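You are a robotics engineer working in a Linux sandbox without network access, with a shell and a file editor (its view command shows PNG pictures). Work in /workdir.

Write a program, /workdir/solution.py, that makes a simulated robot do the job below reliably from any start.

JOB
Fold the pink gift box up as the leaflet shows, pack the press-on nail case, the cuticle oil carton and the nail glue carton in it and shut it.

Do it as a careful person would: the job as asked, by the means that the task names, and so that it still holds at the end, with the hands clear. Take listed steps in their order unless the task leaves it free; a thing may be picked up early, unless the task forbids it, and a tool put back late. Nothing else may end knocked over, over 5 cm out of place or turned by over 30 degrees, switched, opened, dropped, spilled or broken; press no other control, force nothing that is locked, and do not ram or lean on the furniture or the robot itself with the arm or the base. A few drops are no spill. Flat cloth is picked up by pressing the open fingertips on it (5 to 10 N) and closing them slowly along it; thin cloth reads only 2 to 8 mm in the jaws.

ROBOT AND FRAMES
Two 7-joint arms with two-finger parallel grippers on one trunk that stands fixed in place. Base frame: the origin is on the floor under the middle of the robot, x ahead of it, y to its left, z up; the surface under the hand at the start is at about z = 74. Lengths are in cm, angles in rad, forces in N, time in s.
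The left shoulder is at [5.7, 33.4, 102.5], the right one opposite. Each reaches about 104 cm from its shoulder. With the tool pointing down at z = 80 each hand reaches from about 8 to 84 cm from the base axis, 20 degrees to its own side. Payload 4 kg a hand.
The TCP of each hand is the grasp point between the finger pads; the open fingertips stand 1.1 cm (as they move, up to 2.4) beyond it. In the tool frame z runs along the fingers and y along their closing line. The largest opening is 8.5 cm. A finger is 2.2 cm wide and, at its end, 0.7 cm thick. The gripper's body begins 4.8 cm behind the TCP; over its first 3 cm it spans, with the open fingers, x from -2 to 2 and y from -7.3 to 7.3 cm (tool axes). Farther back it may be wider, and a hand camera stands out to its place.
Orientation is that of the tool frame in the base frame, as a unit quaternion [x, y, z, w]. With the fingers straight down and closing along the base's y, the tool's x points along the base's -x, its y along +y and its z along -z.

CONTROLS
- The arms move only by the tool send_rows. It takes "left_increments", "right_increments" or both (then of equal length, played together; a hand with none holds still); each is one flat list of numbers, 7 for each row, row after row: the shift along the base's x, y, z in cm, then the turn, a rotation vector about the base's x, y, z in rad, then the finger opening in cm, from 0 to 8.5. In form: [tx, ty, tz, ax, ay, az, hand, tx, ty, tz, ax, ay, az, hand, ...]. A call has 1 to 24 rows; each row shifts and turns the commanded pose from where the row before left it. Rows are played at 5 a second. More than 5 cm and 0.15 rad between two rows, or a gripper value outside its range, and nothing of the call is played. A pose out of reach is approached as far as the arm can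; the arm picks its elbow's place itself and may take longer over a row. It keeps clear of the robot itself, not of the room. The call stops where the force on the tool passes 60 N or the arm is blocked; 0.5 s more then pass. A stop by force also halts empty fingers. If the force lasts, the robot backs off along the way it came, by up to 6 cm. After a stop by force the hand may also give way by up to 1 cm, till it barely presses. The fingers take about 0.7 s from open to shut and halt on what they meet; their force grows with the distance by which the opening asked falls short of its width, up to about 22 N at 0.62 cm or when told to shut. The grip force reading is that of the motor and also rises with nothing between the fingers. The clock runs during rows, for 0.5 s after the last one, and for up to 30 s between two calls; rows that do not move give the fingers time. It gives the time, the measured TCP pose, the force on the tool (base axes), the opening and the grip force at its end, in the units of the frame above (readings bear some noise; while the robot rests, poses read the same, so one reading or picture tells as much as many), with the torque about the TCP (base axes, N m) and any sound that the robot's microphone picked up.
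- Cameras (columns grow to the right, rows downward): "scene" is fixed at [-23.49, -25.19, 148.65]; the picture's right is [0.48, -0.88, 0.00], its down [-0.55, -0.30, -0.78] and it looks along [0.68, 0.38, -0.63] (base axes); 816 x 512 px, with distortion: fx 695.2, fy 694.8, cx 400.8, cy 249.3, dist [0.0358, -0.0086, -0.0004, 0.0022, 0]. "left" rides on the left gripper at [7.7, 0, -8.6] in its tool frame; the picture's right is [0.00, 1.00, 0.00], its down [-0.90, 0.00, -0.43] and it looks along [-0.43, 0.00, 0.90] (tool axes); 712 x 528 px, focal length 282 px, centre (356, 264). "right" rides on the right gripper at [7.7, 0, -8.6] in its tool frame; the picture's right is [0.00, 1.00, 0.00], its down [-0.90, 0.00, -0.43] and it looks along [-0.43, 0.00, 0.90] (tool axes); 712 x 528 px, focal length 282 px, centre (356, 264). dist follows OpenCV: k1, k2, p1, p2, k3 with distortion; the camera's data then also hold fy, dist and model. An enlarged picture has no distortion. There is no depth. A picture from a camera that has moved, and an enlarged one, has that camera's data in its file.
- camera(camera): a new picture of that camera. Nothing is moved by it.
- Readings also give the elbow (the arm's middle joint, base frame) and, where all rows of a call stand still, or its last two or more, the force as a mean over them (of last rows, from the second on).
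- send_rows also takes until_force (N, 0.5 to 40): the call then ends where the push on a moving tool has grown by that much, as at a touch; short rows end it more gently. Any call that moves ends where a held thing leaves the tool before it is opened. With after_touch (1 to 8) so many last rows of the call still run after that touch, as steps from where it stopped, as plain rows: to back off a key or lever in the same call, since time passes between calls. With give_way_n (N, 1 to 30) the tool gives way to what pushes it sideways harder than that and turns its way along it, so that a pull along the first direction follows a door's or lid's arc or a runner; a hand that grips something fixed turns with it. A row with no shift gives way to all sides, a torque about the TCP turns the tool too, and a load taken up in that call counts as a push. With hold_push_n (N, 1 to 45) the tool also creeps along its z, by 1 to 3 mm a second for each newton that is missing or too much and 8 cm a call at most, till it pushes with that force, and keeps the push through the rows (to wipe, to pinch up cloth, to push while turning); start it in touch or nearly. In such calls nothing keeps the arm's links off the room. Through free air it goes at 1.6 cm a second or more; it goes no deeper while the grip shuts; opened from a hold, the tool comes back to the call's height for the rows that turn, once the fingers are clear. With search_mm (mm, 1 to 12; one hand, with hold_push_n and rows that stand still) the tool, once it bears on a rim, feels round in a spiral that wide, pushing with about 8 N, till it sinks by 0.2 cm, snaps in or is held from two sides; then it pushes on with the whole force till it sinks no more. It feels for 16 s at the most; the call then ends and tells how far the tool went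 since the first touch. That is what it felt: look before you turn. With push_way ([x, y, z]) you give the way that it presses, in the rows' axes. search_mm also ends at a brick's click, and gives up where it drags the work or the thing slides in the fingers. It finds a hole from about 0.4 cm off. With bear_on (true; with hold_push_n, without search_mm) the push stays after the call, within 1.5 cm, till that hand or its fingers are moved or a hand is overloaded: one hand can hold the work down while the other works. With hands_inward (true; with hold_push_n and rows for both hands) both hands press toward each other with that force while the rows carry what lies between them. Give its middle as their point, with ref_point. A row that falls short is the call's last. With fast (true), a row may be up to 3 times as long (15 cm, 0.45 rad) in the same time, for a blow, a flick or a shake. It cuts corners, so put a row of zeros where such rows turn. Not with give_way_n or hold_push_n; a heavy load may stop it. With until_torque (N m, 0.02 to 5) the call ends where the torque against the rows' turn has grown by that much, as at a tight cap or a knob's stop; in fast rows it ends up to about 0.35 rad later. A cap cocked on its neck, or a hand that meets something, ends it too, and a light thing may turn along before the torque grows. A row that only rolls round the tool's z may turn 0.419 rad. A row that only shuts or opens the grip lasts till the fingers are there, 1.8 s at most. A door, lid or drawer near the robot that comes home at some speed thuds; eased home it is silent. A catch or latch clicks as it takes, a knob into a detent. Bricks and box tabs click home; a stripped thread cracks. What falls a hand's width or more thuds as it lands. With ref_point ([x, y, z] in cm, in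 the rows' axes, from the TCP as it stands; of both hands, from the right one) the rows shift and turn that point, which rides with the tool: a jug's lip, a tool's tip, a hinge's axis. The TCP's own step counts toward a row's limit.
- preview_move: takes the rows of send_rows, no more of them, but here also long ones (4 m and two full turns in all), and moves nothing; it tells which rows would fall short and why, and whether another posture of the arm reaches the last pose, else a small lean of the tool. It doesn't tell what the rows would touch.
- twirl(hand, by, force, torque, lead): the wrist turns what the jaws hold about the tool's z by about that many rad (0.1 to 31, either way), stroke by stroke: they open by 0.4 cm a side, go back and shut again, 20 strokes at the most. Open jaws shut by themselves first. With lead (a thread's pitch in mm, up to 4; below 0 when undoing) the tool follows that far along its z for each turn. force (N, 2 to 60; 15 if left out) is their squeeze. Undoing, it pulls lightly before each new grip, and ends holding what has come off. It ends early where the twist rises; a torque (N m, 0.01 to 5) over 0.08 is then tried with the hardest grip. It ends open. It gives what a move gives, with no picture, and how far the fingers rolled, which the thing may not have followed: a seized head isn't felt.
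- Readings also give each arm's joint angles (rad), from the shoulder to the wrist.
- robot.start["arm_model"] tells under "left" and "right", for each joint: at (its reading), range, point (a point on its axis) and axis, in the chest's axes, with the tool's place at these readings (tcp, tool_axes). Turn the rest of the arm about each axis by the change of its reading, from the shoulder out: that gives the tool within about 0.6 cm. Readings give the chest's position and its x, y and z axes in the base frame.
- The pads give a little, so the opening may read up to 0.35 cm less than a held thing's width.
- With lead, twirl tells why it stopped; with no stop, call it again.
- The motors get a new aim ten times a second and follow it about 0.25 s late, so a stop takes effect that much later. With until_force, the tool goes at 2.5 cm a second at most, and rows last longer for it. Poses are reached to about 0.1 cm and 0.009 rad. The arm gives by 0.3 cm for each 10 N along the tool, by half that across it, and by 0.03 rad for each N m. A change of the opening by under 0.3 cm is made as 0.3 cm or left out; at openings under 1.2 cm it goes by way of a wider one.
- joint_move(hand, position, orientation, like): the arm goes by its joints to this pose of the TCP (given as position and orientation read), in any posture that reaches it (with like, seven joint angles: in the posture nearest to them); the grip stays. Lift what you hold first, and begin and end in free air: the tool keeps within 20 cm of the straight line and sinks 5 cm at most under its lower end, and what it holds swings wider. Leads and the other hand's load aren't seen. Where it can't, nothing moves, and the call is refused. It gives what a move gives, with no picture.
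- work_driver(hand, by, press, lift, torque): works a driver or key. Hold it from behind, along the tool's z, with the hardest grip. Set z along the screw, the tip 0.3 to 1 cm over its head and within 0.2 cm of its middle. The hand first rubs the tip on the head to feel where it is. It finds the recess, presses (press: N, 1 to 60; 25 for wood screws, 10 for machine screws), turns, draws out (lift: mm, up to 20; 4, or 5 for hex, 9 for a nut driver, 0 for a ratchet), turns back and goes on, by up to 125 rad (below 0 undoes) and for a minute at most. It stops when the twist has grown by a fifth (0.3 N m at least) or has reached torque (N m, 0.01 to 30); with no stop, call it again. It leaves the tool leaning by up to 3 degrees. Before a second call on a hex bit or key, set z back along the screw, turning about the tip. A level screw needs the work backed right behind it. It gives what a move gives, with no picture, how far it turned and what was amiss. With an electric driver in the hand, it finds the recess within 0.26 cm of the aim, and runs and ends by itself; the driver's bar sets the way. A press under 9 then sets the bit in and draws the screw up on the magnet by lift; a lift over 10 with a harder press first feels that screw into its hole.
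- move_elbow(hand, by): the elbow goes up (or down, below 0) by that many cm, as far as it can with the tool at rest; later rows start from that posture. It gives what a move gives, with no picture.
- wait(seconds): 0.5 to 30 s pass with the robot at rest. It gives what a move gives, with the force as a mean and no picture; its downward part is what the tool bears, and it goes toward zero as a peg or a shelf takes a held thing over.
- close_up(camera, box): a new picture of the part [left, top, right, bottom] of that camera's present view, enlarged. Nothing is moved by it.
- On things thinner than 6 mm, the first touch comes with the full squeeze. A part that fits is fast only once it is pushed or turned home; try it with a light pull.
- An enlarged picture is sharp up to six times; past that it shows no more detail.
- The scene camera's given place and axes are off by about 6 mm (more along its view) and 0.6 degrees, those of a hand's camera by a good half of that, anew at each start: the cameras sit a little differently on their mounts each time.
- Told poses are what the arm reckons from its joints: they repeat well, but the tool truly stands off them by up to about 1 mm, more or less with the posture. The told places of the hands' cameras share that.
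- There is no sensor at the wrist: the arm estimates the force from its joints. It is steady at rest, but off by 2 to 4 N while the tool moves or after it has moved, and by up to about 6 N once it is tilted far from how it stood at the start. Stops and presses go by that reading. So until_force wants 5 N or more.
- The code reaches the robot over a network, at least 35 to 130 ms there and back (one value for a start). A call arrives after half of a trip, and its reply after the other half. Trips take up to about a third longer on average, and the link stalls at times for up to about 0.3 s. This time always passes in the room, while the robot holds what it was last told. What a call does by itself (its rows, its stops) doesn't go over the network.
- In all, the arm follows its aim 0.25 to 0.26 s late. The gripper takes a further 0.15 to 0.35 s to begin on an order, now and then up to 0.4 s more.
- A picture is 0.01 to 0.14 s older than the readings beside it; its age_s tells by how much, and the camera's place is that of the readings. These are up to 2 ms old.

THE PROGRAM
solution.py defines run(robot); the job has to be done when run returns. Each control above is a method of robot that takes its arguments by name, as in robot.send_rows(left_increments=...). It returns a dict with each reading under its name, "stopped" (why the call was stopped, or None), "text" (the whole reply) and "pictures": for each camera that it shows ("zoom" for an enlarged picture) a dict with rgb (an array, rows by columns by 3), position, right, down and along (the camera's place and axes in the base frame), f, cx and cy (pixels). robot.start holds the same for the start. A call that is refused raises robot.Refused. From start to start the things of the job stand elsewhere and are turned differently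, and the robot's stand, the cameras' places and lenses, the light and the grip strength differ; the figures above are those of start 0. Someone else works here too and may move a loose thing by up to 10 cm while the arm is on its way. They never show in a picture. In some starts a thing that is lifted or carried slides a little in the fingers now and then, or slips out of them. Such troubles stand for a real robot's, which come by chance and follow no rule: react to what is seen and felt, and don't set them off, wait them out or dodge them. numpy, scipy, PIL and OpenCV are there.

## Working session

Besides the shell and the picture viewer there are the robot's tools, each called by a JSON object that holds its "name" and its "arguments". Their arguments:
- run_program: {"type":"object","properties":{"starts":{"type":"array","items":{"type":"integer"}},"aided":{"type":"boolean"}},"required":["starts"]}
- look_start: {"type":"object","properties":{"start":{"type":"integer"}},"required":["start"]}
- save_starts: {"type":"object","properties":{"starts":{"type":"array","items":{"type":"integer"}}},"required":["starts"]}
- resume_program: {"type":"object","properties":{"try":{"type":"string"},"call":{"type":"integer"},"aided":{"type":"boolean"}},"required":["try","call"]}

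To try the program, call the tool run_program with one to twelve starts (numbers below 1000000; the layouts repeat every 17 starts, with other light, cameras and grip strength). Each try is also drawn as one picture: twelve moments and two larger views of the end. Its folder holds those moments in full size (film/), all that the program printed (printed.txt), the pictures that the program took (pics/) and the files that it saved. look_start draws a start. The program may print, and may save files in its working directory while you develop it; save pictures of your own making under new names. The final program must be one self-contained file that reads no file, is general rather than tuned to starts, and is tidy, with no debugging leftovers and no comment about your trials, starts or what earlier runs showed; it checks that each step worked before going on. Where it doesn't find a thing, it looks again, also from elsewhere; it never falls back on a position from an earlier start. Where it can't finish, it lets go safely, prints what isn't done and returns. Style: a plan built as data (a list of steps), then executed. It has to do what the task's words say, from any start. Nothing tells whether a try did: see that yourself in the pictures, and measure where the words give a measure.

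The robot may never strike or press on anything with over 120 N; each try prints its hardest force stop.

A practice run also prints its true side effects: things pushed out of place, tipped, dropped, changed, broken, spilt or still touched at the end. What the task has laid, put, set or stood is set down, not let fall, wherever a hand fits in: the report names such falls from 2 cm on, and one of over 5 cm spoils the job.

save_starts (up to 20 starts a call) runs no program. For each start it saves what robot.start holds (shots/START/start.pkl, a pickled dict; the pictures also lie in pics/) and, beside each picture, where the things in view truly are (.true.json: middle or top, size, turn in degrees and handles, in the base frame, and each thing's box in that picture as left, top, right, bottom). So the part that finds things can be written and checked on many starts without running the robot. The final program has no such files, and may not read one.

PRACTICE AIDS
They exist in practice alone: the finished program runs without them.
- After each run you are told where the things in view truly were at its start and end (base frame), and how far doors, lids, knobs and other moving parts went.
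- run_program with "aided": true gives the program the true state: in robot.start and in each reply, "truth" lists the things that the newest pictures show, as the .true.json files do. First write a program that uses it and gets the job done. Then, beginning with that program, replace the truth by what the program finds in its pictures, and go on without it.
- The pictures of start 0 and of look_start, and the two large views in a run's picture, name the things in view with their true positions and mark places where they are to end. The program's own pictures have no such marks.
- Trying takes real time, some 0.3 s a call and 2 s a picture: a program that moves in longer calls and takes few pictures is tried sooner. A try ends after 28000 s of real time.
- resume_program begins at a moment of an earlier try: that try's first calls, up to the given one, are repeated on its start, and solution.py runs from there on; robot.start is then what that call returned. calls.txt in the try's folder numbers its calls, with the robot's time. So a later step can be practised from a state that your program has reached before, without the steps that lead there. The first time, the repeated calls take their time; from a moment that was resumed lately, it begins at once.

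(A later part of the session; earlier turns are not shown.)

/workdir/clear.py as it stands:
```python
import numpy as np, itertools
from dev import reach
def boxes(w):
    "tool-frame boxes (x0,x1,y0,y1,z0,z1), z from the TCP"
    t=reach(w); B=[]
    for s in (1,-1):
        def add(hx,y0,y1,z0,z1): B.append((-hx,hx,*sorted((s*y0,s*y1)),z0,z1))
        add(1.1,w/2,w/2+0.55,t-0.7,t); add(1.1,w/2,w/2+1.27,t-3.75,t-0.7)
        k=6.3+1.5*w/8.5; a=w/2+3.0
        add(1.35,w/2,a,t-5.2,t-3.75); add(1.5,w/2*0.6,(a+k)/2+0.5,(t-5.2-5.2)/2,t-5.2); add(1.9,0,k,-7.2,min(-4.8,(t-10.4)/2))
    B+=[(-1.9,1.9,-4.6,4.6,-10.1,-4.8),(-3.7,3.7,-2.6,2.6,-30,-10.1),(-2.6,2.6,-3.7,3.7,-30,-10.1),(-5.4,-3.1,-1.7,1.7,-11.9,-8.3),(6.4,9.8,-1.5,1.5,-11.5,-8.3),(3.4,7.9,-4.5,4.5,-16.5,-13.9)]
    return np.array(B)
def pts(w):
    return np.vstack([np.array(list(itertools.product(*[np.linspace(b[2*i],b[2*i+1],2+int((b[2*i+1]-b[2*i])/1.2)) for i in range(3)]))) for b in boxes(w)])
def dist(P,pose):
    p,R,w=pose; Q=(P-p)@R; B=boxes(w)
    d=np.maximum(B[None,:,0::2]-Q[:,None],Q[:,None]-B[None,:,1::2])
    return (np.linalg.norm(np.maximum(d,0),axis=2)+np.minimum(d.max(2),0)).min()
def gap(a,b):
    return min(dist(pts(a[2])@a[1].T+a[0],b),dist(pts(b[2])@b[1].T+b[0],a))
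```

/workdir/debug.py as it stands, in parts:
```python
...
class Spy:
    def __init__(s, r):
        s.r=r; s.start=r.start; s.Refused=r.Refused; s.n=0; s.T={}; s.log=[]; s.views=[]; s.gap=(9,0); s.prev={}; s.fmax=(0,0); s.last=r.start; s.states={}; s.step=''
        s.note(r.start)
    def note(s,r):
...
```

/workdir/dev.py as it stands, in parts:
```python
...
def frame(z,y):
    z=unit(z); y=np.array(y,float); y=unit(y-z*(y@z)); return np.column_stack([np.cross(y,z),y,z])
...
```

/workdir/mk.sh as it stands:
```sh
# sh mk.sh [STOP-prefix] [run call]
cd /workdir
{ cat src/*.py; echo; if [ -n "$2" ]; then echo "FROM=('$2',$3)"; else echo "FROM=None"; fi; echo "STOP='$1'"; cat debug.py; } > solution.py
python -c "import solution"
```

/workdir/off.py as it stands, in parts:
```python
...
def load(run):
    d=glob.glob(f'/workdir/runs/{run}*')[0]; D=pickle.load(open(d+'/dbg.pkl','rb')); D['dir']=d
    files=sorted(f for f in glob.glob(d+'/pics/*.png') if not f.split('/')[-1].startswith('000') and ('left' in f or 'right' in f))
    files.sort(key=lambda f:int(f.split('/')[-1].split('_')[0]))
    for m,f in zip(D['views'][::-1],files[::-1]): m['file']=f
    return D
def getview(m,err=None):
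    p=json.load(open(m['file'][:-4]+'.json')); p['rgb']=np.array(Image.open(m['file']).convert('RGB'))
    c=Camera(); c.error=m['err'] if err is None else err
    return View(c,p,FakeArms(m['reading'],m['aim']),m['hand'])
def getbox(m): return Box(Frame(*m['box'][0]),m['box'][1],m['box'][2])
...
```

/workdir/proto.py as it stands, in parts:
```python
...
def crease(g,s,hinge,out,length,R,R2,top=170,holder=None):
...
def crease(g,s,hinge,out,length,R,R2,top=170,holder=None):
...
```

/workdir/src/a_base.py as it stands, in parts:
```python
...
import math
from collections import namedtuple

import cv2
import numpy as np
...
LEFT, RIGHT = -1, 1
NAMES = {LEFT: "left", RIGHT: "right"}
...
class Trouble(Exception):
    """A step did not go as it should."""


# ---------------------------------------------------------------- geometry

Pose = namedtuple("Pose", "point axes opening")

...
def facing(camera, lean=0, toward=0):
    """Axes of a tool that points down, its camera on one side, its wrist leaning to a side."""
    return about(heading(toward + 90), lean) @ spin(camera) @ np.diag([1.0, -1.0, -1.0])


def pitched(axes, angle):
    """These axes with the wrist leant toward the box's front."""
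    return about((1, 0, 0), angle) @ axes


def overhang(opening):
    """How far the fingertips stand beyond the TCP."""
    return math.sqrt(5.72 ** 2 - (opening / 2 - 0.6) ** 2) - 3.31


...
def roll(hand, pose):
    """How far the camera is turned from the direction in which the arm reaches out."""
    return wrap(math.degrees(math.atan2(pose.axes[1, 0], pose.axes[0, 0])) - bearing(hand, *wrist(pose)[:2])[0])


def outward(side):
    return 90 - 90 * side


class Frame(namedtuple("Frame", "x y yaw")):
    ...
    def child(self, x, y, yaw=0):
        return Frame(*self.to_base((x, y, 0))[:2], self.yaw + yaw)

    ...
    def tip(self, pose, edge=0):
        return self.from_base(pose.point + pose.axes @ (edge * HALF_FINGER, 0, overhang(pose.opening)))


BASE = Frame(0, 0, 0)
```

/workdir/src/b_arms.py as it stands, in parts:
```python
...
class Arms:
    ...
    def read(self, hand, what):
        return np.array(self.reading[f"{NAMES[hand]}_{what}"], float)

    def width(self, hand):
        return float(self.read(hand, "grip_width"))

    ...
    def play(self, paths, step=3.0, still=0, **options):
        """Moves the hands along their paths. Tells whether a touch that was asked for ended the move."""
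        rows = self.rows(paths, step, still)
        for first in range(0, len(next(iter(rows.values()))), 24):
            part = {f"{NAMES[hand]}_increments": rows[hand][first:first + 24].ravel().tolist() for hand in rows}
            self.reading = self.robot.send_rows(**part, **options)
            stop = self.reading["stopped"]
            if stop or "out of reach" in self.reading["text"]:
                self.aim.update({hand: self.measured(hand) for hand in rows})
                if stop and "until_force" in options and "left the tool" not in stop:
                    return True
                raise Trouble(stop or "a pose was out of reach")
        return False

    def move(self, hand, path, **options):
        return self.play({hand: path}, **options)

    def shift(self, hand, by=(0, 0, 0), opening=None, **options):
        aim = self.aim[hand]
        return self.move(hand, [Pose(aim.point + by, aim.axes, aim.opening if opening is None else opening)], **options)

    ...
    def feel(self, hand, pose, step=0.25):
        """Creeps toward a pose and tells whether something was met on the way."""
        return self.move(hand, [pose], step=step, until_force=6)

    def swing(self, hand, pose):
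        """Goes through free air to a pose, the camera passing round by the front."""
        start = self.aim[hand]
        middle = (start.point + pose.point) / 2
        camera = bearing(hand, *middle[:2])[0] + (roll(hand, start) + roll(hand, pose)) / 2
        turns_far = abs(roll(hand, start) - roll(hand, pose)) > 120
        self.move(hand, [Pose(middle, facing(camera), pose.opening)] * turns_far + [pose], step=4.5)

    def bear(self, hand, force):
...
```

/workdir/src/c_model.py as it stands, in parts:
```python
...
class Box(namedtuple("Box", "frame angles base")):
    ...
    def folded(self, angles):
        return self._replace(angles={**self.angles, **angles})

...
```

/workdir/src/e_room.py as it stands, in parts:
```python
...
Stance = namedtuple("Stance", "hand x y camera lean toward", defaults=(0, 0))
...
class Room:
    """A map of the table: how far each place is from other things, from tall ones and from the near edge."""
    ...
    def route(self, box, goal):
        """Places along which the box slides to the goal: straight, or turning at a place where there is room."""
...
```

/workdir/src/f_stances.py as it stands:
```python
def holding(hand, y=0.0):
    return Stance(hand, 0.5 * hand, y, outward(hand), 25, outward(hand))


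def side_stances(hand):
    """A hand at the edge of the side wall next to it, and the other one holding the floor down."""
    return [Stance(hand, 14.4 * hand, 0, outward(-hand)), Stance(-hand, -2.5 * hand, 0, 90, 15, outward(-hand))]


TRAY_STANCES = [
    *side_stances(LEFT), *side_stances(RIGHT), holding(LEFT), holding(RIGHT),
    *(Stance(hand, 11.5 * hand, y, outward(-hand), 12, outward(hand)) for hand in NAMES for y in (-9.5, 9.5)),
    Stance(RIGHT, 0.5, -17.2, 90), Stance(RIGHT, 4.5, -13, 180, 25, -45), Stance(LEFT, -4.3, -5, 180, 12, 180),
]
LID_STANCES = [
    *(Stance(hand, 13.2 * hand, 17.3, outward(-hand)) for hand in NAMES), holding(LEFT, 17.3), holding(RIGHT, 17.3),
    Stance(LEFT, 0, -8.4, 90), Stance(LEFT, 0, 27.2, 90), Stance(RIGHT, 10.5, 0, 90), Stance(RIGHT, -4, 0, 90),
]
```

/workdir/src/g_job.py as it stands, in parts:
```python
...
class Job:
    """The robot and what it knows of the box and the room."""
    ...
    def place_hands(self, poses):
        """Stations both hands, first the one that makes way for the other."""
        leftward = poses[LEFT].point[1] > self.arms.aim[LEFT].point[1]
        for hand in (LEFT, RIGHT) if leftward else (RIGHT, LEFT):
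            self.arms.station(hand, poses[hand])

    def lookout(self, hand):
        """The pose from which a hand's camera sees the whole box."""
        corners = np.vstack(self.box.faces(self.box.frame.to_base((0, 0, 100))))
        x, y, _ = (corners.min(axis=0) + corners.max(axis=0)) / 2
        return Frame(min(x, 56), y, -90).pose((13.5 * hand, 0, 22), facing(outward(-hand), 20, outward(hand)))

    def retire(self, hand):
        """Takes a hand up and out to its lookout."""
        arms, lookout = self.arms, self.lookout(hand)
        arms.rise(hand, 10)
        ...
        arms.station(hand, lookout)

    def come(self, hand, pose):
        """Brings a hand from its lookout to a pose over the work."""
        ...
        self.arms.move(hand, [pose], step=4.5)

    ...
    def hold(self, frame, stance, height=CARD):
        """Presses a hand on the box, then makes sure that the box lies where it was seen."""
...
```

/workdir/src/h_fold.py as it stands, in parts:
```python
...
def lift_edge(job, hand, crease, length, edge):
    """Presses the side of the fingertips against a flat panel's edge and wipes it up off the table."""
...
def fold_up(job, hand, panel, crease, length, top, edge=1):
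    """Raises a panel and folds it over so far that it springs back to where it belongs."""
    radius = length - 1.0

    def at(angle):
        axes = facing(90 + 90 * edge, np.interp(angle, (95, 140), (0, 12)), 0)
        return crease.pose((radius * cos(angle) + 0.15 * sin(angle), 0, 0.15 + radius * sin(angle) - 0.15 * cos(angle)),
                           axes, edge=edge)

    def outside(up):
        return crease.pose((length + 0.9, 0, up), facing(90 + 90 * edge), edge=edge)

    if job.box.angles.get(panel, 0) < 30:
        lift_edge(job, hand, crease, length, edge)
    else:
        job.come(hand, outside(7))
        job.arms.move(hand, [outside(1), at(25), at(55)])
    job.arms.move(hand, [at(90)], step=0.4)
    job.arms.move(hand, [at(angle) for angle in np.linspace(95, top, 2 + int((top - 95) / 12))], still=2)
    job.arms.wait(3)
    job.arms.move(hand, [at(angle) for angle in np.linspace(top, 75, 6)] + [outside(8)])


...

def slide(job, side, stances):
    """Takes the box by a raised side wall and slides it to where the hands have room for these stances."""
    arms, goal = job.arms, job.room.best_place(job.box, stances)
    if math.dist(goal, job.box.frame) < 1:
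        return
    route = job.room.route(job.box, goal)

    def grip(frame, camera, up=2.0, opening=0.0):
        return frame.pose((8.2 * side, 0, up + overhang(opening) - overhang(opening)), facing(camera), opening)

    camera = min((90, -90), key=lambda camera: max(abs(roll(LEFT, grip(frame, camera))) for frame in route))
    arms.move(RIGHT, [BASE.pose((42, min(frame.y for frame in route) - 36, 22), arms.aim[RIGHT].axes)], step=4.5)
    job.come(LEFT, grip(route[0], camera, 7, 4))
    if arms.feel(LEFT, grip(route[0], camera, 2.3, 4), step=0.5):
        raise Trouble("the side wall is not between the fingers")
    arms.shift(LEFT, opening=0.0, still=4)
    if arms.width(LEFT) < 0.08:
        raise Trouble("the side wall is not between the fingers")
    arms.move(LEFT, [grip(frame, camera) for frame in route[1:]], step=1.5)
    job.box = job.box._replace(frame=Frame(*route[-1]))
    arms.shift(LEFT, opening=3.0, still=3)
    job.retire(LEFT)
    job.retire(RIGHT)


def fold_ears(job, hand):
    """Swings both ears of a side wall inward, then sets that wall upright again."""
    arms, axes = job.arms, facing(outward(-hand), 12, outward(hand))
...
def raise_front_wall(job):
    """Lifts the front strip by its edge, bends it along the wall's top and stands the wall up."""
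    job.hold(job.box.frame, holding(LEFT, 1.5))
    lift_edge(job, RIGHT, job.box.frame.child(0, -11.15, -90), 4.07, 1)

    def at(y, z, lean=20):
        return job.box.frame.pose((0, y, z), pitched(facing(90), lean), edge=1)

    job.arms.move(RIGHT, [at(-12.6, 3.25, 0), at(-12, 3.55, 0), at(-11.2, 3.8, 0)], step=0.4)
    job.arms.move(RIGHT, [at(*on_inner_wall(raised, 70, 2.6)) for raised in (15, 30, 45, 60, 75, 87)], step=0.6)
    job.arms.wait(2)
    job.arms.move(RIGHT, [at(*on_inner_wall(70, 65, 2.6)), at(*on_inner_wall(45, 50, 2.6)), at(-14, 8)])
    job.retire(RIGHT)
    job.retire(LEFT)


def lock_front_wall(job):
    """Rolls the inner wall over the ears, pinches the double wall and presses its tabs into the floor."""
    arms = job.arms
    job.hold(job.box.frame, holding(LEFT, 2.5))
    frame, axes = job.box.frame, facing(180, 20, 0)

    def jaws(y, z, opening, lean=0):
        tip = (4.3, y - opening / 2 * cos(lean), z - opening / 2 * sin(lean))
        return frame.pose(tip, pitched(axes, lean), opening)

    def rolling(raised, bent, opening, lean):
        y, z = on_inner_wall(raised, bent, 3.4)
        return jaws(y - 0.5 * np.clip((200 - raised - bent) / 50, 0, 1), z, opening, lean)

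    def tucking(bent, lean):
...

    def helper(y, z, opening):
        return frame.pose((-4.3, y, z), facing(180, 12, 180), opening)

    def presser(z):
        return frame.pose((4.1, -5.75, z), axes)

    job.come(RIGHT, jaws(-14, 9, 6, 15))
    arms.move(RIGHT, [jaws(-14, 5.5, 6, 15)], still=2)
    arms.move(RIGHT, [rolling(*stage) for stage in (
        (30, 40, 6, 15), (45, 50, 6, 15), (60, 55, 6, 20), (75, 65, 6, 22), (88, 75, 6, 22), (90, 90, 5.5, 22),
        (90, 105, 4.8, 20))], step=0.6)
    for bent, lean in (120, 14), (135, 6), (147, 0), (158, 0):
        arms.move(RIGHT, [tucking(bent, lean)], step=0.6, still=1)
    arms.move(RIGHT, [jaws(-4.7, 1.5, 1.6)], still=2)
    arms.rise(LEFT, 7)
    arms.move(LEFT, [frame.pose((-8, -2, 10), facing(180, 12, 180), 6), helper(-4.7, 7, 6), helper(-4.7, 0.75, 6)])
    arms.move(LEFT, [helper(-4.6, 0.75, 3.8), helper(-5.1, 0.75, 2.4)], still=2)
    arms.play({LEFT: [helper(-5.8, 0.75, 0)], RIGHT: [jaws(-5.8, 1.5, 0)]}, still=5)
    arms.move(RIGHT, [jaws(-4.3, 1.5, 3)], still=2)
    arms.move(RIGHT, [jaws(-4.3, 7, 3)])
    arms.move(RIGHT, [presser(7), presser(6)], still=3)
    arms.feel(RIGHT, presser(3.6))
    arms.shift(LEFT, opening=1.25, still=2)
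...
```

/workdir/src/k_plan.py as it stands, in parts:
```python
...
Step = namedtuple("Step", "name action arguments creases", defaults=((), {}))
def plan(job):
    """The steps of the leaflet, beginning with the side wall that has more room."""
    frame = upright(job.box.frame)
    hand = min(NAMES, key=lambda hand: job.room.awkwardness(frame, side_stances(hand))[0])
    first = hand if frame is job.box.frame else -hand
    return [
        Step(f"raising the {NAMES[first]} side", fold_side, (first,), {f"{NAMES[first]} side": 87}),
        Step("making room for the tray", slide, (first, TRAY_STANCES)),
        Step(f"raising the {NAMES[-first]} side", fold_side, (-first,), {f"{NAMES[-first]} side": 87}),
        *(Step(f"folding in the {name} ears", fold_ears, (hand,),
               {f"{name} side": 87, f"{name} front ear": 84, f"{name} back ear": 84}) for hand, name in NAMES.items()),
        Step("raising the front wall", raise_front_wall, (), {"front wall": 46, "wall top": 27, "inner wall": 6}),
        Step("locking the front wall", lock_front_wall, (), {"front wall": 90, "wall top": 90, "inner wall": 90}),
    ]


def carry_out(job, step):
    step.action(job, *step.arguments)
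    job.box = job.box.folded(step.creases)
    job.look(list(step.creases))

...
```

{"name": "run_program", "arguments": {"starts": [14], "aided": true}}

```text
start 14: the program ran to its end; ended at 42 s after 13 calls; force stops 0; side effects: none; picture: runs/049_start14/film.png
truly, at the start (base frame, cm): pink gift box middle [43.3, 17.3, 74.1], turned -96.0 degrees; press-on nail case middle [44.7, -20.9, 75.6], turned 171.0 degrees; pink gift box inside top [43.4, 17.3, 74.3], turned -96.0 degrees; cuticle oil carton middle [36.8, -19.6, 75.8], turned 81.0 degrees; nail glue carton middle [30.1, -18.6, 75.6], turned 81.0 degrees; pink gift box back wall middle [51.5, 16.4, 74.1], turned to -0.0 degrees (shut 90.0, open 0.0); order board middle [37.6, -19.7, 74.4], turned 81.0 degrees; pink gift box lid middle [59.3, 15.6, 74.1], turned to -0.0 degrees (shut 90.0, open 0.0); pink gift box left back ear middle [52.6, 26.7, 74.1], turned to 0.0 degrees (shut 90.0, open 0.0); pink gift box right back ear middle [50.4, 6.2, 74.1], turned to 0.0 degrees (shut 90.0, open 0.0); pink gift box left lid wing middle [60.5, 24.8, 74.1], turned to 0.0 degrees (shut 90.0, open 0.0); pink gift box left side middle [44.4, 27.6, 74.1], turned to 0.0 degrees (shut 90.0, open 0.0); pink gift box right lid wing middle [58.6, 6.3, 74.1], turned to 0.0 degrees (shut 90.0, open 0.0); pink gift box right side middle [42.2, 7.0, 74.1], turned to 0.0 degrees (shut 90.0, open 0.0); pink gift box lid flap middle [66.6, 14.8, 74.1], turned to 0.0 degrees (shut 90.0, open 0.0); pink gift box front wall middle [35.0, 18.2, 74.1], turned to -0.0 degrees (shut 90.0, open 0.0)
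truly, at the end (base frame, cm): pink gift box middle [43.3, 17.3, 74.1], turned -96.0 degrees; press-on nail case middle [44.7, -20.9, 75.6], turned 171.0 degrees; pink gift box inside top [43.4, 17.3, 74.3], turned -96.0 degrees; cuticle oil carton middle [36.8, -19.6, 75.8], turned 81.0 degrees; nail glue carton middle [30.1, -18.6, 75.6], turned 81.0 degrees; pink gift box right back ear middle [50.4, 6.2, 74.1], turned to 0.0 degrees (shut 90.0, open 0.0); pink gift box left side middle [44.4, 27.6, 74.1], turned to 0.0 degrees (shut 90.0, open 0.0); pink gift box left back ear middle [52.6, 26.7, 74.1], turned to 0.0 degrees (shut 90.0, open 0.0); pink gift box right side middle [42.2, 7.0, 74.1], turned to 0.0 degrees (shut 90.0, open 0.0); pink gift box right lid wing middle [58.6, 6.3, 74.1], turned to 0.0 degrees (shut 90.0, open 0.0); pink gift box left front ear middle [35.9, 28.4, 74.1], turned to -0.0 degrees (shut 90.0, open 0.0); pink gift box back wall middle [51.5, 16.4, 74.1], turned to -0.0 degrees (shut 90.0, open 0.0); pink gift box left lid wing middle [60.5, 24.8, 74.1], turned to 0.0 degrees (shut 90.0, open 0.0); pink gift box right front ear middle [33.7, 8.0, 74.1], turned to -0.0 degrees (shut 90.0, open 0.0); pink gift box lid middle [59.3, 15.6, 74.1], turned to -0.0 degrees (shut 90.0, open 0.0); pink gift box front wall middle [35.0, 18.2, 74.1], turned to -0.0 degrees (shut 90.0, open 0.0)
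truly, parts that move: pink gift box back wall turns from 90 (shut) to 0 (open) degrees: -0 at the start, -0 to -0 on the way, -0 at the end; pink gift box lid turns from 90 (shut) to 0 (open) degrees: -0 at the start, -0 to -0 on the way, -0 at the end; pink gift box left back ear turns from 90 (shut) to 0 (open) degrees: 0 at the start, 0 to 0 on the way, 0 at the end; pink gift box right back ear turns from 90 (shut) to 0 (open) degrees: 0 at the start, 0 to 0 on the way, 0 at the end; pink gift box left lid wing turns from 90 (shut) to 0 (open) degrees: 0 at the start, 0 to 0 on the way, 0 at the end; pink gift box left side turns from 90 (shut) to 0 (open) degrees: 0 at the start, 0 to 0 on the way, 0 at the end; pink gift box right lid wing turns from 90 (shut) to 0 (open) degrees: 0 at the start, 0 to 0 on the way, 0 at the end; pink gift box right side turns from 90 (shut) to 0 (open) degrees: 0 at the start, 0 to 0 on the way, 0 at the end
#13 survey: err[0.13 0.07]0 @43,17,-96 g(9, 0) F(4, 10)<function Spy.__getattr__.<locals>.call at 0x7f98b2816160>
#13 raising the left side: err[0.13 0.07]0 @43,17,-96 g(9, 0) F(0, 0)
    ~~~~~~~~~~~~~~~^^^^^^^^^^^^^^^^^^^^^^^^^^^^^^^^^^^^^^^^^^^^^^^^^^^^^^^^^^^^^^^^^^^^^^^^^^
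  File "solution.py", line 188, in swing
    self.move(hand, [Pose(middle, facing(camera), pose.opening)] * turns_far + [pose], step=4.5)
                    ~~~~~~~~~~~~~~~~~~~~~~~~~~~~~~~~~~~~~~~~~~~~~^~~~~~~~~~~
TypeError: can't multiply sequence by non-int of type 'numpy.bool'

calls 13 t 42 real 28
```

```bash
cd /workdir; python - <<'E'
s=open('src/b_arms.py').read()
s=s.replace('''        turns_far = abs(roll(hand, start) - roll(hand, pose)) > 120
        self.move(hand, [Pose(middle, facing(camera), pose.opening)] * turns_far + [pose], step=4.5)
''','''        via = [Pose(middle, facing(camera), pose.opening)] if abs(roll(hand, start) - roll(hand, pose)) > 120 else []
        self.move(hand, via + [pose], step=4.5)
''')
open('src/b_arms.py','w').write(s)
s=open('debug.py').read()
s=s.replace("s.step=''\n","s.step=''; s.heard=''; s.first=None\n",1)
open('debug.py','w').write(s)
E
cat > dry.py <<'E'
"kinematic dry run: typos, gaps between the hands"
from off import *
from clear import gap
import traceback
S=pickle.load(open('shots/14/start.pkl','rb'))
class Dry:
    Refused=KeyError
    def __init__(s): s.start=S; s.r={k:v for k,v in S.items() if k!='pictures'}; s.r.update(stopped=None,text='heard: click'); s.g=(9,''); s.n=0
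    def pose(s,h): return np.array(s.r[h+'_position']),Rotation.from_quat(s.r[h+'_orientation']).as_matrix(),max(0,s.r[h+'_grip_width']-0.3)
    def send_rows(s,**k):
        s.n+=1; s.r=dict(s.r,stopped=None); R={h:np.reshape(k[h+'_increments'],(-1,7)) for h in ('left','right') if h+'_increments' in k}
        for i in range(len(next(iter(R.values())))):
            for h,rows in R.items():
                row=rows[i]; assert np.linalg.norm(row[:3])<=5 and np.linalg.norm(row[3:6])<=0.15 and 0<=row[6]<=8.5,row
                p,A,_=s.pose(h); s.r[h+'_position']=p+row[:3]; s.r[h+'_orientation']=(Rotation.from_rotvec(row[3:6])*Rotation.from_matrix(A)).as_quat(); s.r[h+'_grip_width']=row[6]+0.3
                s.r[h+'_wrist_force']=-40*row[:3]/max(1e-6,np.linalg.norm(row[:3]))*('until_force' not in k)
            if np.linalg.norm(s.pose('left')[0]-s.pose('right')[0])<24 and (i%2==0 or i==len(rows)-1):
                st=[f for f in traceback.extract_stack() if 'src/' in f.filename and 'b_arms' not in f.filename][-1]
                s.g=min(s.g,(round(float(gap(s.pose('left'),s.pose('right'))),1),st.line[:70]))
            if 'until_force' in k and row[2]<-0.01 and BASE.tip(Pose(*s.pose(h)))[2]<0.3: s.r['stopped']='touch'; break
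        return s.r
    def joint_move(s,hand,position,orientation,like): s.r=dict(s.r,stopped=None); s.r[hand+'_position']=position; s.r[hand+'_orientation']=orientation; return s.r
    def wait(s,seconds): return s.r
D=load('049'); m=D['views'][-1]
def survey(job):
    job.box=getbox(m); job.room=Room([getview(v) for v in D['views'][:4]],job.box); job.place_hands({h:job.lookout(h) for h in NAMES})
Job.survey=survey; Job.view=lambda j,h:None; Job.look=lambda j,*a:None
def fit(box,*a,**k): return box,1
exec(open('drypatch.py').read())
r=Dry(); job=Job(r); job.survey()
for step in plan(job):
    try: step.action(job,*step.arguments)
    except Trouble as e: print('   trouble',e); [job.retire(h) for h in NAMES]
    job.box=job.box.folded(step.creases); print(step.name,r.g,r.n); r.g=(9,'')
E
echo "" > drypatch.py; python dry.py; sh mk.sh
```

```text
Traceback (most recent call last):
  File "/workdir/dry.py", line 32, in <module>
    try: step.action(job,*step.arguments)
         ~~~~~~~~~~~^^^^^^^^^^^^^^^^^^^^^
  File "/workdir/src/h_fold.py", line 57, in fold_side
    job.hold(upright(job.box.frame), side_stances(hand)[1])
    ~~~~~~~~^^^^^^^^^^^^^^^^^^^^^^^^^^^^^^^^^^^^^^^^^^^^^^^
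  File "/workdir/src/g_job.py", line 76, in hold
    box, quality = fit(self.box, [self.view(-hand)])
                   ~~~^^^^^^^^^^^^^^^^^^^^^^^^^^^^^^
  File "/workdir/src/d_sight.py", line 137, in fit
    pairs = [rim(view, varied(values), reach) for view in views]
             ~~~^^^^^^^^^^^^^^^^^^^^^^^^^^^^^
  File "/workdir/src/d_sight.py", line 85, in rim
    outlines = view.outlines(box)
               ^^^^^^^^^^^^^
AttributeError: 'NoneType' object has no attribute 'outlines'
```

```bash
cd /workdir; sed -i 's/^def fit(box,\*a,\*\*k): return box,1/import off; off.fit=lambda box,*a,**k:(box,1)/' dry.py; python dry.py; sh mk.sh
```

```text
raising the left side (-0.0, 'job.arms.move(hand, [at(angle) for angle in np.linspace(95, top, 2 + i') 20
making room for the tray (9, '') 32
raising the right side (-0.0, 'job.arms.move(hand, [at(angle) for angle in np.linspace(95, top, 2 + i') 50
folding in the left ears (0.1, 'arms.move(hand, [at(end, -40, 1, 7.6), at(end, -40, 1)] + inward, stil') 68
folding in the right ears (0.1, 'arms.move(hand, [at(end, -40, 1, 7.6), at(end, -40, 1)] + inward, stil') 86
raising the front wall (0.0, 'job.arms.move(RIGHT, [at(*on_inner_wall(raised, 70, 2.6)) for raised i') 104
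locking the front wall (-0.0, 'arms.rise(hand, 10)') 135
```

```bash
cd /workdir; cat >> clear.py <<'E'

def where(a,b):
    P=pts(a[2]); W=P@a[1].T+a[0]; Q=(W-b[0])@b[1]; B=boxes(b[2])
    d=np.maximum(B[None,:,0::2]-Q[:,None],Q[:,None]-B[None,:,1::2]); D=(np.linalg.norm(np.maximum(d,0),axis=2)+np.minimum(d.max(2),0)).min(1); i=D.argmin()
    return f'L{np.round(P[i],1)} R{np.round(Q[i],1)}'
E
sed -i "s/st.line\[:70\]))/st.line[:50],where(s.pose('left'),s.pose('right'))))/; s/from clear import gap/from clear import gap,where/" dry.py; python dry.py
```

```text
raising the left side (-0.0, 'job.arms.move(hand, [at(angle) for angle in np.lin', 'L[ 9.8  0.5 -8.3] R[ -0.5  -4.6 -10. ]') 20
making room for the tray (9, '') 32
raising the right side (-0.0, 'job.arms.move(hand, [at(angle) for angle in np.lin', 'L[  0.    4.6 -10.1] R[ 9.8 -0.  -8.4]') 50
folding in the left ears (0.1, 'arms.move(hand, [at(end, -40, 1, 7.6), at(end, -40', 'L[ 9.8  1.5 -8.3] R[ -3.8  -2.7 -11.1]') 68
folding in the right ears (0.1, 'arms.move(hand, [at(end, -40, 1, 7.6), at(end, -40', 'L[ -3.7   2.6 -11.3] R[10.  -1.6 -8.4]') 86
raising the front wall (0.0, 'job.arms.move(RIGHT, [at(*on_inner_wall(raised, 70', 'L[-1.9 -6.3 -7.2] R[ 1.3 -2.8 -1.3]') 104
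locking the front wall (-0.0, 'arms.rise(hand, 10)', 'L[-5.4 -0.6 -9.2] R[ 9.7 -0.6 -8.2]') 135
```

```bash
cd /workdir; python - <<'E'
s=open('src/f_stances.py').read()
s=s.replace('''def holding(hand, y=0.0):
    return Stance(hand, 0.5 * hand, y, outward(hand), 25, outward(hand))''','''def holding(hand, y=0.0, x=2.5):
    return Stance(hand, x * hand, y, outward(hand), 25, outward(hand))''')
s=s.replace('Stance(-hand, -2.5 * hand, 0, 90, 15,','Stance(-hand, -2.8 * hand, 0, 90, 15,')
open('src/f_stances.py','w').write(s)
s=open('src/h_fold.py').read()
s=s.replace("radius = length - 1.0","radius = 0.7 * length")
s=s.replace("np.interp(angle, (95, 140), (0, 12))","np.interp(angle, (95, 140), (0, 15))")
s=s.replace('''    job.hold(job.box.frame, holding(LEFT, 1.5))
    lift_edge(job, RIGHT, job.box.frame.child(0, -11.15, -90), 4.07, 1)''','''    job.hold(job.box.frame, holding(LEFT, 3, 1))
    lift_edge(job, RIGHT, job.box.frame.child(0.8, -11.15, -90), 4.07, 1)''')
s=s.replace("job.box.frame.pose((0, y, z), pitched(facing(90), lean), edge=1)","job.box.frame.pose((0.8, y, z), pitched(facing(90), lean), edge=1)")
s=s.replace("job.hold(job.box.frame, holding(LEFT, 2.5))","job.hold(job.box.frame, holding(LEFT, 2.5, 1.5))")
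s=s.replace('''    arms.shift(LEFT, opening=3.0, still=3)
    job.retire(LEFT)
    job.retire(RIGHT)


''','''    arms.shift(LEFT, opening=3.0, still=3)
    job.retire(RIGHT)
    job.retire(LEFT)


''') if False else s
i=s.rindex("    job.retire(LEFT)\n    job.retire(RIGHT)")
s=s[:i]+"    job.retire(RIGHT)\n    job.retire(LEFT)\n\n\n"
s=s.replace("(8.2 * side, 0, up + overhang(opening) - overhang(opening))","(8.2 * side, 0, up)")
open('src/h_fold.py','w').write(s)
E
python dry.py; sh mk.sh
```

```text
raising the left side (0.4, 'arms.move(hand, [at(reach - 0.45, table)] + arc)', 'L[ 9.8  0.5 -8.3] R[-0.5 -6.7 -6.9]') 20
making room for the tray (9, '') 32
raising the right side (0.4, 'arms.move(hand, [at(reach - 0.45, table)] + arc)', 'L[ 0.   6.3 -7.2] R[10.2 -0.  -8.1]') 50
folding in the left ears (0.7, 'arms.move(hand, [at(end, -40, 1, 7.6), at(end, -40', 'L[ 9.8  1.5 -8.3] R[ -6.1  -1.9 -10. ]') 68
folding in the right ears (0.7, 'arms.move(hand, [at(end, -40, 1, 7.6), at(end, -40', 'L[ -5.4   1.7 -10.1] R[10.4 -1.7 -7.9]') 86
raising the front wall (1.8, 'job.arms.move(RIGHT, [at(*on_inner_wall(raised, 70', 'L[-1.9 -6.3 -6.4] R[ 2.4 -3.8 -0.2]') 104
locking the front wall (0.1, 'arms.move(LEFT, [frame.pose((-8, -2, 10), facing(1', 'L[-5.4 -1.7 -9.2] R[ 9.8 -0.9 -8.2]') 135
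```

```bash
cd /workdir; python - <<'E'
s=open('src/f_stances.py').read()
s=s.replace("def holding(hand, y=0.0, x=2.5):","def holding(hand, y=0.0, x=3.3):")
s=s.replace("Stance(LEFT, -4.3, -5, 180, 12, 180)","Stance(LEFT, -4.3, -5, 180, 18, 180)")
open('src/f_stances.py','w').write(s)
s=open('src/h_fold.py').read()
s=s.replace("np.interp(angle, (95, 140), (0, 15))","np.interp(angle, (50, 110), (0, 15))")
s=s.replace("facing(180, 20, 0)","facing(180, 25, 0)").replace("facing(180, 12, 180)","facing(180, 18, 180)").replace("0.75, ","0.85, ")
open('src/h_fold.py','w').write(s)
E
python dry.py; sh mk.sh
```

```text
raising the left side (0.4, 'arms.move(hand, [at(reach - 0.45, table)] + arc)', 'L[ 9.8  0.5 -8.3] R[-0.5 -6.7 -6.9]') 20
making room for the tray (9, '') 32
raising the right side (0.4, 'arms.move(hand, [at(reach - 0.45, table)] + arc)', 'L[ 0.   6.3 -7.2] R[10.2 -0.  -8.1]') 50
folding in the left ears (1.3, 'arms.move(hand, [at(end, -40, 1, 7.6), at(end, -40', 'L[ 9.8  1.5 -8.3] R[-6.3 -2.7 -9.9]') 68
folding in the right ears (1.3, 'arms.move(hand, [at(end, -40, 1, 7.6), at(end, -40', 'L[ -5.4   1.7 -10.1] R[10.7 -2.5 -7.9]') 86
raising the front wall (1.8, 'job.arms.move(RIGHT, [at(*on_inner_wall(raised, 70', 'L[-1.9 -6.3 -6.4] R[ 2.4 -3.8 -0.2]') 104
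locking the front wall (2.5, 'arms.move(LEFT, [frame.pose((-8, -2, 10), facing(1', 'L[-5.4 -1.7 -8.3] R[11.4 -0.9 -6.4]') 135
```

{"name": "run_program", "arguments": {"starts": [14], "aided": true}}

```text
start 14: the program ran to its end; ended at 391 s after 168 calls; force stops 0; side effects: nail box is still touched; nail box front is still touched; nail box inner is still touched; picture: runs/050_start14/film.png
truly, at the start (base frame, cm): pink gift box middle [43.3, 17.3, 74.1], turned -96.0 degrees; press-on nail case middle [44.7, -20.9, 75.6], turned 171.0 degrees; pink gift box inside top [43.4, 17.3, 74.3], turned -96.0 degrees; cuticle oil carton middle [36.8, -19.6, 75.8], turned 81.0 degrees; nail glue carton middle [30.1, -18.6, 75.6], turned 81.0 degrees; pink gift box back wall middle [51.5, 16.4, 74.1], turned to -0.0 degrees (shut 90.0, open 0.0); order board middle [37.6, -19.7, 74.4], turned 81.0 degrees; pink gift box lid middle [59.3, 15.6, 74.1], turned to -0.0 degrees (shut 90.0, open 0.0); pink gift box left back ear middle [52.6, 26.7, 74.1], turned to 0.0 degrees (shut 90.0, open 0.0); pink gift box right back ear middle [50.4, 6.2, 74.1], turned to 0.0 degrees (shut 90.0, open 0.0); pink gift box left lid wing middle [60.5, 24.8, 74.1], turned to 0.0 degrees (shut 90.0, open 0.0); pink gift box left side middle [44.4, 27.6, 74.1], turned to 0.0 degrees (shut 90.0, open 0.0); pink gift box right lid wing middle [58.6, 6.3, 74.1], turned to 0.0 degrees (shut 90.0, open 0.0); pink gift box right side middle [42.2, 7.0, 74.1], turned to 0.0 degrees (shut 90.0, open 0.0); pink gift box lid flap middle [66.6, 14.8, 74.1], turned to 0.0 degrees (shut 90.0, open 0.0); pink gift box front wall middle [35.0, 18.2, 74.1], turned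 to -0.0 degrees (shut 90.0, open 0.0)
truly, at the end (base frame, cm): pink gift box middle [46.2, 14.4, 74.1], turned -83.0 degrees; pink gift box inside top [46.4, 14.4, 74.3], turned -83.0 degrees; cuticle oil carton middle [36.8, -19.6, 75.8], turned 81.0 degrees; nail glue carton middle [30.1, -18.6, 75.6], turned 81.0 degrees; pink gift box right front ear middle [41.1, 8.3, 76.3], turned to 91.8 degrees (shut 90.0, open 0.0); pink gift box left back ear middle [51.6, 20.7, 76.3], turned to 84.1 degrees (shut 90.0, open 0.0); pink gift box wall top middle [40.5, 13.7, 78.4], turned to 97.3 degrees (shut 90.0, open 0.0); pink gift box inner wall middle [42.4, 13.9, 77.0], turned to 31.1 degrees (shut 90.0, open 0.0); pink gift box front wall middle [40.1, 13.6, 76.3], turned to 90.6 degrees (shut 90.0, open 0.0); pink gift box left side middle [45.2, 22.4, 76.3], turned to 90.6 degrees (shut 90.0, open 0.0); pink gift box right side middle [47.1, 6.3, 76.3], turned to 90.4 degrees (shut 90.0, open 0.0); pink gift box back wall middle [54.5, 15.3, 74.1], turned to 0.2 degrees (shut 90.0, open 0.0); pink gift box left front ear middle [39.9, 19.1, 76.3], turned to 92.1 degrees (shut 90.0, open 0.0); pink gift box right back ear middle [52.9, 9.4, 76.3], turned to 83.7 degrees (shut 90.0, open 0.0); pink gift box lid middle [62.2, 16.2, 74.2], turned to -0.0 degrees (shut 90.0, open 0.0); pink gift box left lid wing middle [61.4, 25.5, 74.2], turned to -0.0 degrees (shut 90.0, open 0.0)
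truly, parts that move: pink gift box back wall turns from 90 (shut) to 0 (open) degrees: -0 at the start, -0 to 0.2 on the way, 0.2 at the end; pink gift box lid turns from 90 (shut) to 0 (open) degrees: -0 at the start, -0.1 to -0 on the way, -0 at the end; pink gift box left back ear turns from 90 (shut) to 0 (open) degrees: 0 at the start, -66.1 to 147.1 on the way, 84.1 at the end; pink gift box right back ear turns from 90 (shut) to 0 (open) degrees: 0 at the start, -65 to 146.2 on the way, 83.7 at the end; pink gift box left lid wing turns from 90 (shut) to 0 (open) degrees: 0 at the start, 0 to 0 on the way, -0 at the end; pink gift box left side turns from 90 (shut) to 0 (open) degrees: 0 at the start, 0 to 157 on the way, 90.6 at the end; pink gift box right lid wing turns from 90 (shut) to 0 (open) degrees: 0 at the start, 0 to 0 on the way, -0 at the end; pink gift box right side turns from 90 (shut) to 0 (open) degrees: 0 at the start, 0 to 156.7 on the way, 90.4 at the end
#13 survey: err[0.14 0.07]0 @43,17,-96 g(9, 0) F(3, 10)
#37 raising the left side: Ls=88/88 Lfe=-31/0 Lbe=-32/0 err[0.13 0.04]-0 @43,18,-96 g((1.5), 28) F(28, 18)
#53 making room for the tr: err[ 0.12 -0.01]-0 @45,14,-85 g(9, 0) F(6, 44)
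#77 raising the right side: Rs=88/88 Rfe=-31/0 Rbe=-31/0 err[0.12 0.06]0 @45,14,-84 g((1.6), 68) F(28, 58)
#103 folding in the left ea: Lfe=86/87 Lbe=84/86 err[0.14 0.01]0 @45,15,-84 g((1.3), 86) F(27, 82)
#129 folding in the right e: Rfe=83/83 Rbe=84/85 err[ 0.21 -0.02]0 @45,15,-84 g((1.3), 112) F(25, 113)
#154 raising the front wall: Rs=86/88 fw=39/40 wt=33/25 iw=3/10 err[0.16 0.03]-0 @46,15,-84 g((2.1), 144) F(25, 145)
#168 locking the front wall: Ls=91/89 Rs=90/88 Lfe=92/87 Rfe=92/83 fw=91/40 wt=97/25 iw=31/10 err[0.12 0.09]0 @46,15,-83 g((5.4), 166) F(25, 160)
    return self.play({hand: path}, **options)
           ~~~~~~~~~^^^^^^^^^^^^^^^^^^^^^^^^^
  File "solution.py", line 164, in play
    raise Trouble(stop or "a pose was out of reach")
<run_path>.Trouble: stopped in row 2 (right hand): the held thing left the tool; the commanded pose is now the measured one

calls 168 t 391 real 231
```

```bash
cd /workdir; python - <<'E'
s=open('src/a_base.py').read()
s=s.replace('''    """A step did not go as it should."""
''','''    """A step did not go as it should."""


class Slip(Trouble):
    """What lay between the fingers has left them."""
''')
open('src/a_base.py','w').write(s)
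s=open('src/b_arms.py').read()
s=s.replace('''                if stop and "until_force" in options and "left the tool" not in stop:
                    return True
''','''                if stop and "left the tool" in stop:
                    raise Slip(stop)
                if stop and "until_force" in options:
                    return True
''')
s=s.replace('''    def move(self, hand, path, **options):''','''    def insist(self, poses, **options):
        """Goes to these poses even though card that is being folded slides off the fingers."""
        for _ in range(4):
            with suppress(Slip):
                return self.play({hand: [pose] for hand, pose in poses.items()}, **options)
        raise Trouble("the card keeps slipping")

    def move(self, hand, path, **options):''')
open('src/b_arms.py','w').write(s)
s=open('src/a_base.py').read()
s=s.replace("from collections import namedtuple\n","from collections import namedtuple\nfrom contextlib import suppress\n")
open('src/a_base.py','w').write(s)
s=open('src/h_fold.py').read()
s=s.replace('''    arms.move(RIGHT, [rolling(*stage) for stage in (
        (30, 40, 6, 15), (45, 50, 6, 15), (60, 55, 6, 20), (75, 65, 6, 22), (88, 75, 6, 22), (90, 90, 5.5, 22),
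        (90, 105, 4.8, 20))], step=0.6)
    for bent, lean in (120, 14), (135, 6), (147, 0), (158, 0):
        arms.move(RIGHT, [tucking(bent, lean)], step=0.6, still=1)
    arms.move(RIGHT, [jaws(-4.7, 1.5, 1.6)], still=2)
''','''    arms.move(RIGHT, [rolling(*stage) for stage in (
        (30, 40, 6, 15), (45, 50, 6, 15), (60, 55, 6, 20), (75, 65, 6, 22), (88, 75, 6, 22), (90, 90, 5.5, 22))], step=0.6)
    for pose in rolling(90, 105, 4.8, 20), tucking(120, 14), tucking(135, 6), tucking(147, 0), tucking(158, 0):
        arms.insist({RIGHT: pose}, step=0.6, still=1)
    arms.insist({RIGHT: jaws(-4.7, 1.5, 1.6)}, still=2)
''')
s=s.replace('''    arms.move(LEFT, [helper(-4.6, 0.85, 3.8), helper(-5.1, 0.85, 2.4)], still=2)
    arms.play({LEFT: [helper(-5.8, 0.85, 0)], RIGHT: [jaws(-5.8, 1.5, 0)]}, still=5)
    arms.move(RIGHT, [jaws(-4.3, 1.5, 3)], still=2)
''','''    arms.insist({LEFT: helper(-4.6, 0.85, 3.8)})
    arms.insist({LEFT: helper(-5.1, 0.85, 2.4)}, still=2)
    arms.insist({LEFT: helper(-5.8, 0.85, 0), RIGHT: jaws(-5.8, 1.5, 0)}, still=5)
    arms.insist({RIGHT: jaws(-4.3, 1.5, 3)}, still=2)
''')
s=s.replace("np.interp(angle, (50, 110), (0, 15))","np.interp(angle, (50, 110), (0, 15 * (edge > 0)))")
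s=s.rstrip('\n')+'''


def crease_back_wall(job):
    """Holds the lid flat and tips the tray up over the back wall's crease."""
    job.hold(job.box.frame, holding(RIGHT, 18, 1))

    def at(tilt, into=0.3, up=0.0):
        tip = np.array([-0.8, 6.15, 0.15 + up]) + pitched(np.array([0, into - 12.45, 3.0]), -tilt)
        return job.box.frame.pose(tip, pitched(facing(90), 10 - tilt / 4.5), edge=1)

    job.come(LEFT, at(0, -1, 6))
    job.arms.move(LEFT, [at(0, -1), at(0)])
    job.arms.move(LEFT, [at(tilt) for tilt in np.linspace(5, 92, 18)], step=1.2)
    job.arms.wait(3)
    job.arms.move(LEFT, [at(tilt) for tilt in np.linspace(92, 50, 8)] + [at(45, -2), at(45, -2, 3)], step=1.5)
    job.box = job.box._replace(base="back wall")
    job.retire(LEFT)
    job.retire(RIGHT)


def fold_wing(job, hand):
    job.hold(job.box.frame, holding(-hand, 17.3, 2.5))
    fold_up(job, hand, f"{NAMES[hand]} wing", job.box.frame.child(7.7 * hand, 17.3, outward(hand)), 3.5, 166)
    job.retire(hand)
    job.retire(-hand)


def fold_flap(job):
    job.hold(job.box.frame, FLAP_HOLDER)
    fold_up(job, LEFT, "flap", job.box.frame.child(-0.3, 21.72, 90), 3.48, 104, edge=-1)
    job.retire(LEFT)
    job.retire(RIGHT)


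def set_tray_down(job):
    """Takes the tipped tray by its side wall and lays it flat, which raises the back wall and the lid."""
    arms, tipped = job.arms, job.box.angles["back wall"]

    def at(tilt, opening, back=0.0):
        axes = pitched(facing(90), 32 - tilt)
        tip = np.array([0, 6.15, 0.15]) + pitched(np.array([8.15, -5.6, 1.9]), -tilt) - back * axes[:, 2]
        return job.box.frame.pose(tip, axes, opening)

    job.come(RIGHT, at(tipped, 4, 7))
    grip_wall(arms, RIGHT, at(tipped, 4, 0.3))
    arms.move(RIGHT, [at(tilt, 0) for tilt in np.linspace(tipped, 0, 8)])
    job.box = job.box._replace(base="floor")
    arms.shift(RIGHT, opening=3.0, still=3)
    arms.move(RIGHT, [at(0, 3, 8)])
    job.retire(RIGHT)


'''
s=s.replace('''    if arms.feel(LEFT, grip(route[0], camera, 2.3, 4), step=0.5):
        raise Trouble("the side wall is not between the fingers")
    arms.shift(LEFT, opening=0.0, still=4)
    if arms.width(LEFT) < 0.08:
        raise Trouble("the side wall is not between the fingers")
''','''    grip_wall(arms, LEFT, grip(route[0], camera, 2.3, 4))
''')
s=s.replace('''def slide(job, side, stances):''','''def grip_wall(arms, hand, pose):
    """Lowers the open fingers round a side wall and shuts them."""
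    if not arms.feel(hand, pose, step=0.5):
        arms.shift(hand, opening=0.0, still=4)
        if arms.width(hand) > 0.08:
            return
    raise Trouble("the side wall is not between the fingers")


def slide(job, side, stances):''')
open('src/h_fold.py','w').write(s)
s=open('src/f_stances.py').read()
s=s.replace('''LID_STANCES = [''','''FLAP_HOLDER = Stance(RIGHT, 0.5, 13.5, 0, 25, -20)
LID_STANCES = [''').replace("Stance(LEFT, 0, 27.2, 90), Stance(RIGHT, 10.5, 0, 90), Stance(RIGHT, -4, 0, 90),","Stance(LEFT, 0, 27.2, 90), FLAP_HOLDER,\n    Stance(RIGHT, 10.5, 3, 90, 12, 90), Stance(RIGHT, -4, 0, 90),")
open('src/f_stances.py','w').write(s)
s=open('src/k_plan.py').read()
s=s.replace('''"inner wall": 90}),
''','''"inner wall": 90}),
        Step("making room for the lid", slide, (RIGHT, LID_STANCES)),
        Step("creasing the back wall", crease_back_wall, (), {"back wall": 44}),
        Step("folding the left wing", fold_wing, (LEFT,), {"left wing": 88}),
        Step("folding the flap", fold_flap, (), {"flap": 55}),
        Step("folding the right wing", fold_wing, (RIGHT,), {"right wing": 88}),
        Step("setting the tray down", set_tray_down, (), {"back wall": 44}),
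''')
open('src/k_plan.py','w').write(s)
E
python dry.py | tail -8; grep -n "==" runs/050_start14/log.txt | tail -2; tail -8 runs/050_start14/log.txt | cut -c1-220;  sh mk.sh "" 050_start14 154
```

```text
raising the front wall (1.8, 'job.arms.move(RIGHT, [at(*on_inner_wall(raised, 70', 'L[-1.9 -6.3 -6.4] R[ 2.4 -3.8 -0.2]') 104
locking the front wall (2.5, 'arms.move(LEFT, [frame.pose((-8, -2, 10), facing(1', 'L[-5.4 -1.7 -8.3] R[11.4 -0.9 -6.4]') 136
making room for the lid (9, '') 136
creasing the back wall (2.9, 'job.arms.move(LEFT, [at(tilt) for tilt in np.linsp', 'L[ 1.9  6.3 -4.8] R[ -3.9   6.3 -16.6]') 150
folding the left wing (1.7, 'arms.move(hand, [at(reach - 0.45, table)] + arc)', 'L[ 9.8 -1.5 -8.3] R[-7.  -1.5 -7.5]') 168
folding the flap (1.4, 'arms.move(hand, [at(reach - 0.45, table)] + arc)', 'L[-5.4  1.7 -8.3] R[-3.3 -6.5 -6.9]') 186
folding the right wing (1.7, 'arms.move(hand, [at(reach - 0.45, table)] + arc)', 'L[-5.4 -0.6 -8.3] R[11.5 -0.6 -8.3]') 205
setting the tray down (9, '') 214
115:== raising the front wall
138:== locking the front wall
160 shift<bear<hold  l[-1.49  2.51  0.73] F[-1. -7. 24.] w0.0/14.8 q[0.1, 0.7, 0.1, 2.0, -1.0, 0.6, -0.8] gap9.0  
162 swing<come<lock_front_wall  r[12.19  3.07 22.51] F[ 2. -3. -1.] w5.99/0.1 q[0.3, 0.4, -0.3, 1.7, -0.3, 0.7, 1.4] gap9.0  
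163 come<lock_front_wall  r[  4.3  -16.85   8.3 ] F[ 1. -1. -1.] w5.99/0.1 q[0.8, 0.5, -0.2, 2.2, -0.4, -0.1, 1.1] gap11.5  
164 lock_front_wall  r[  4.29 -16.87   4.81] F[ 1. -1.  0.] w5.99/0.1 q[0.7, 0.6, -0.3, 2.3, -0.4, -0.2, 1.2] gap11.3  
165 lock_front_wall  r[ 4.37 -4.9   4.32] F[ 3. -2.  3.] w5.68/0.7 q[0.6, 0.7, -0.3, 2.1, -0.3, -0.2, 1.3] gap5.6  
166 lock_front_wall  r[ 4.36 -4.38  3.62] F[ 2. -3.  5.] w5.01/0.7 q[0.6, 0.7, -0.3, 2.0, -0.3, -0.2, 1.3] gap5.4  
167 lock_front_wall  r[ 4.32 -4.45  3.17] F[ 3. -5.  6.] w4.12/2.8 q[0.5, 0.7, -0.3, 2.0, -0.2, 0.0, 1.3] gap5.5  
168 lock_front_wall  r[ 4.27 -4.61  2.64] F[-0. -2. -0.] w3.36/2.0 q[0.5, 0.8, -0.4, 1.8, -0.2, 0.2, 1.3] gap5.7 stopped in row 2 (right hand): the held thing left the tool; the commanded pose is now the measured one 
```

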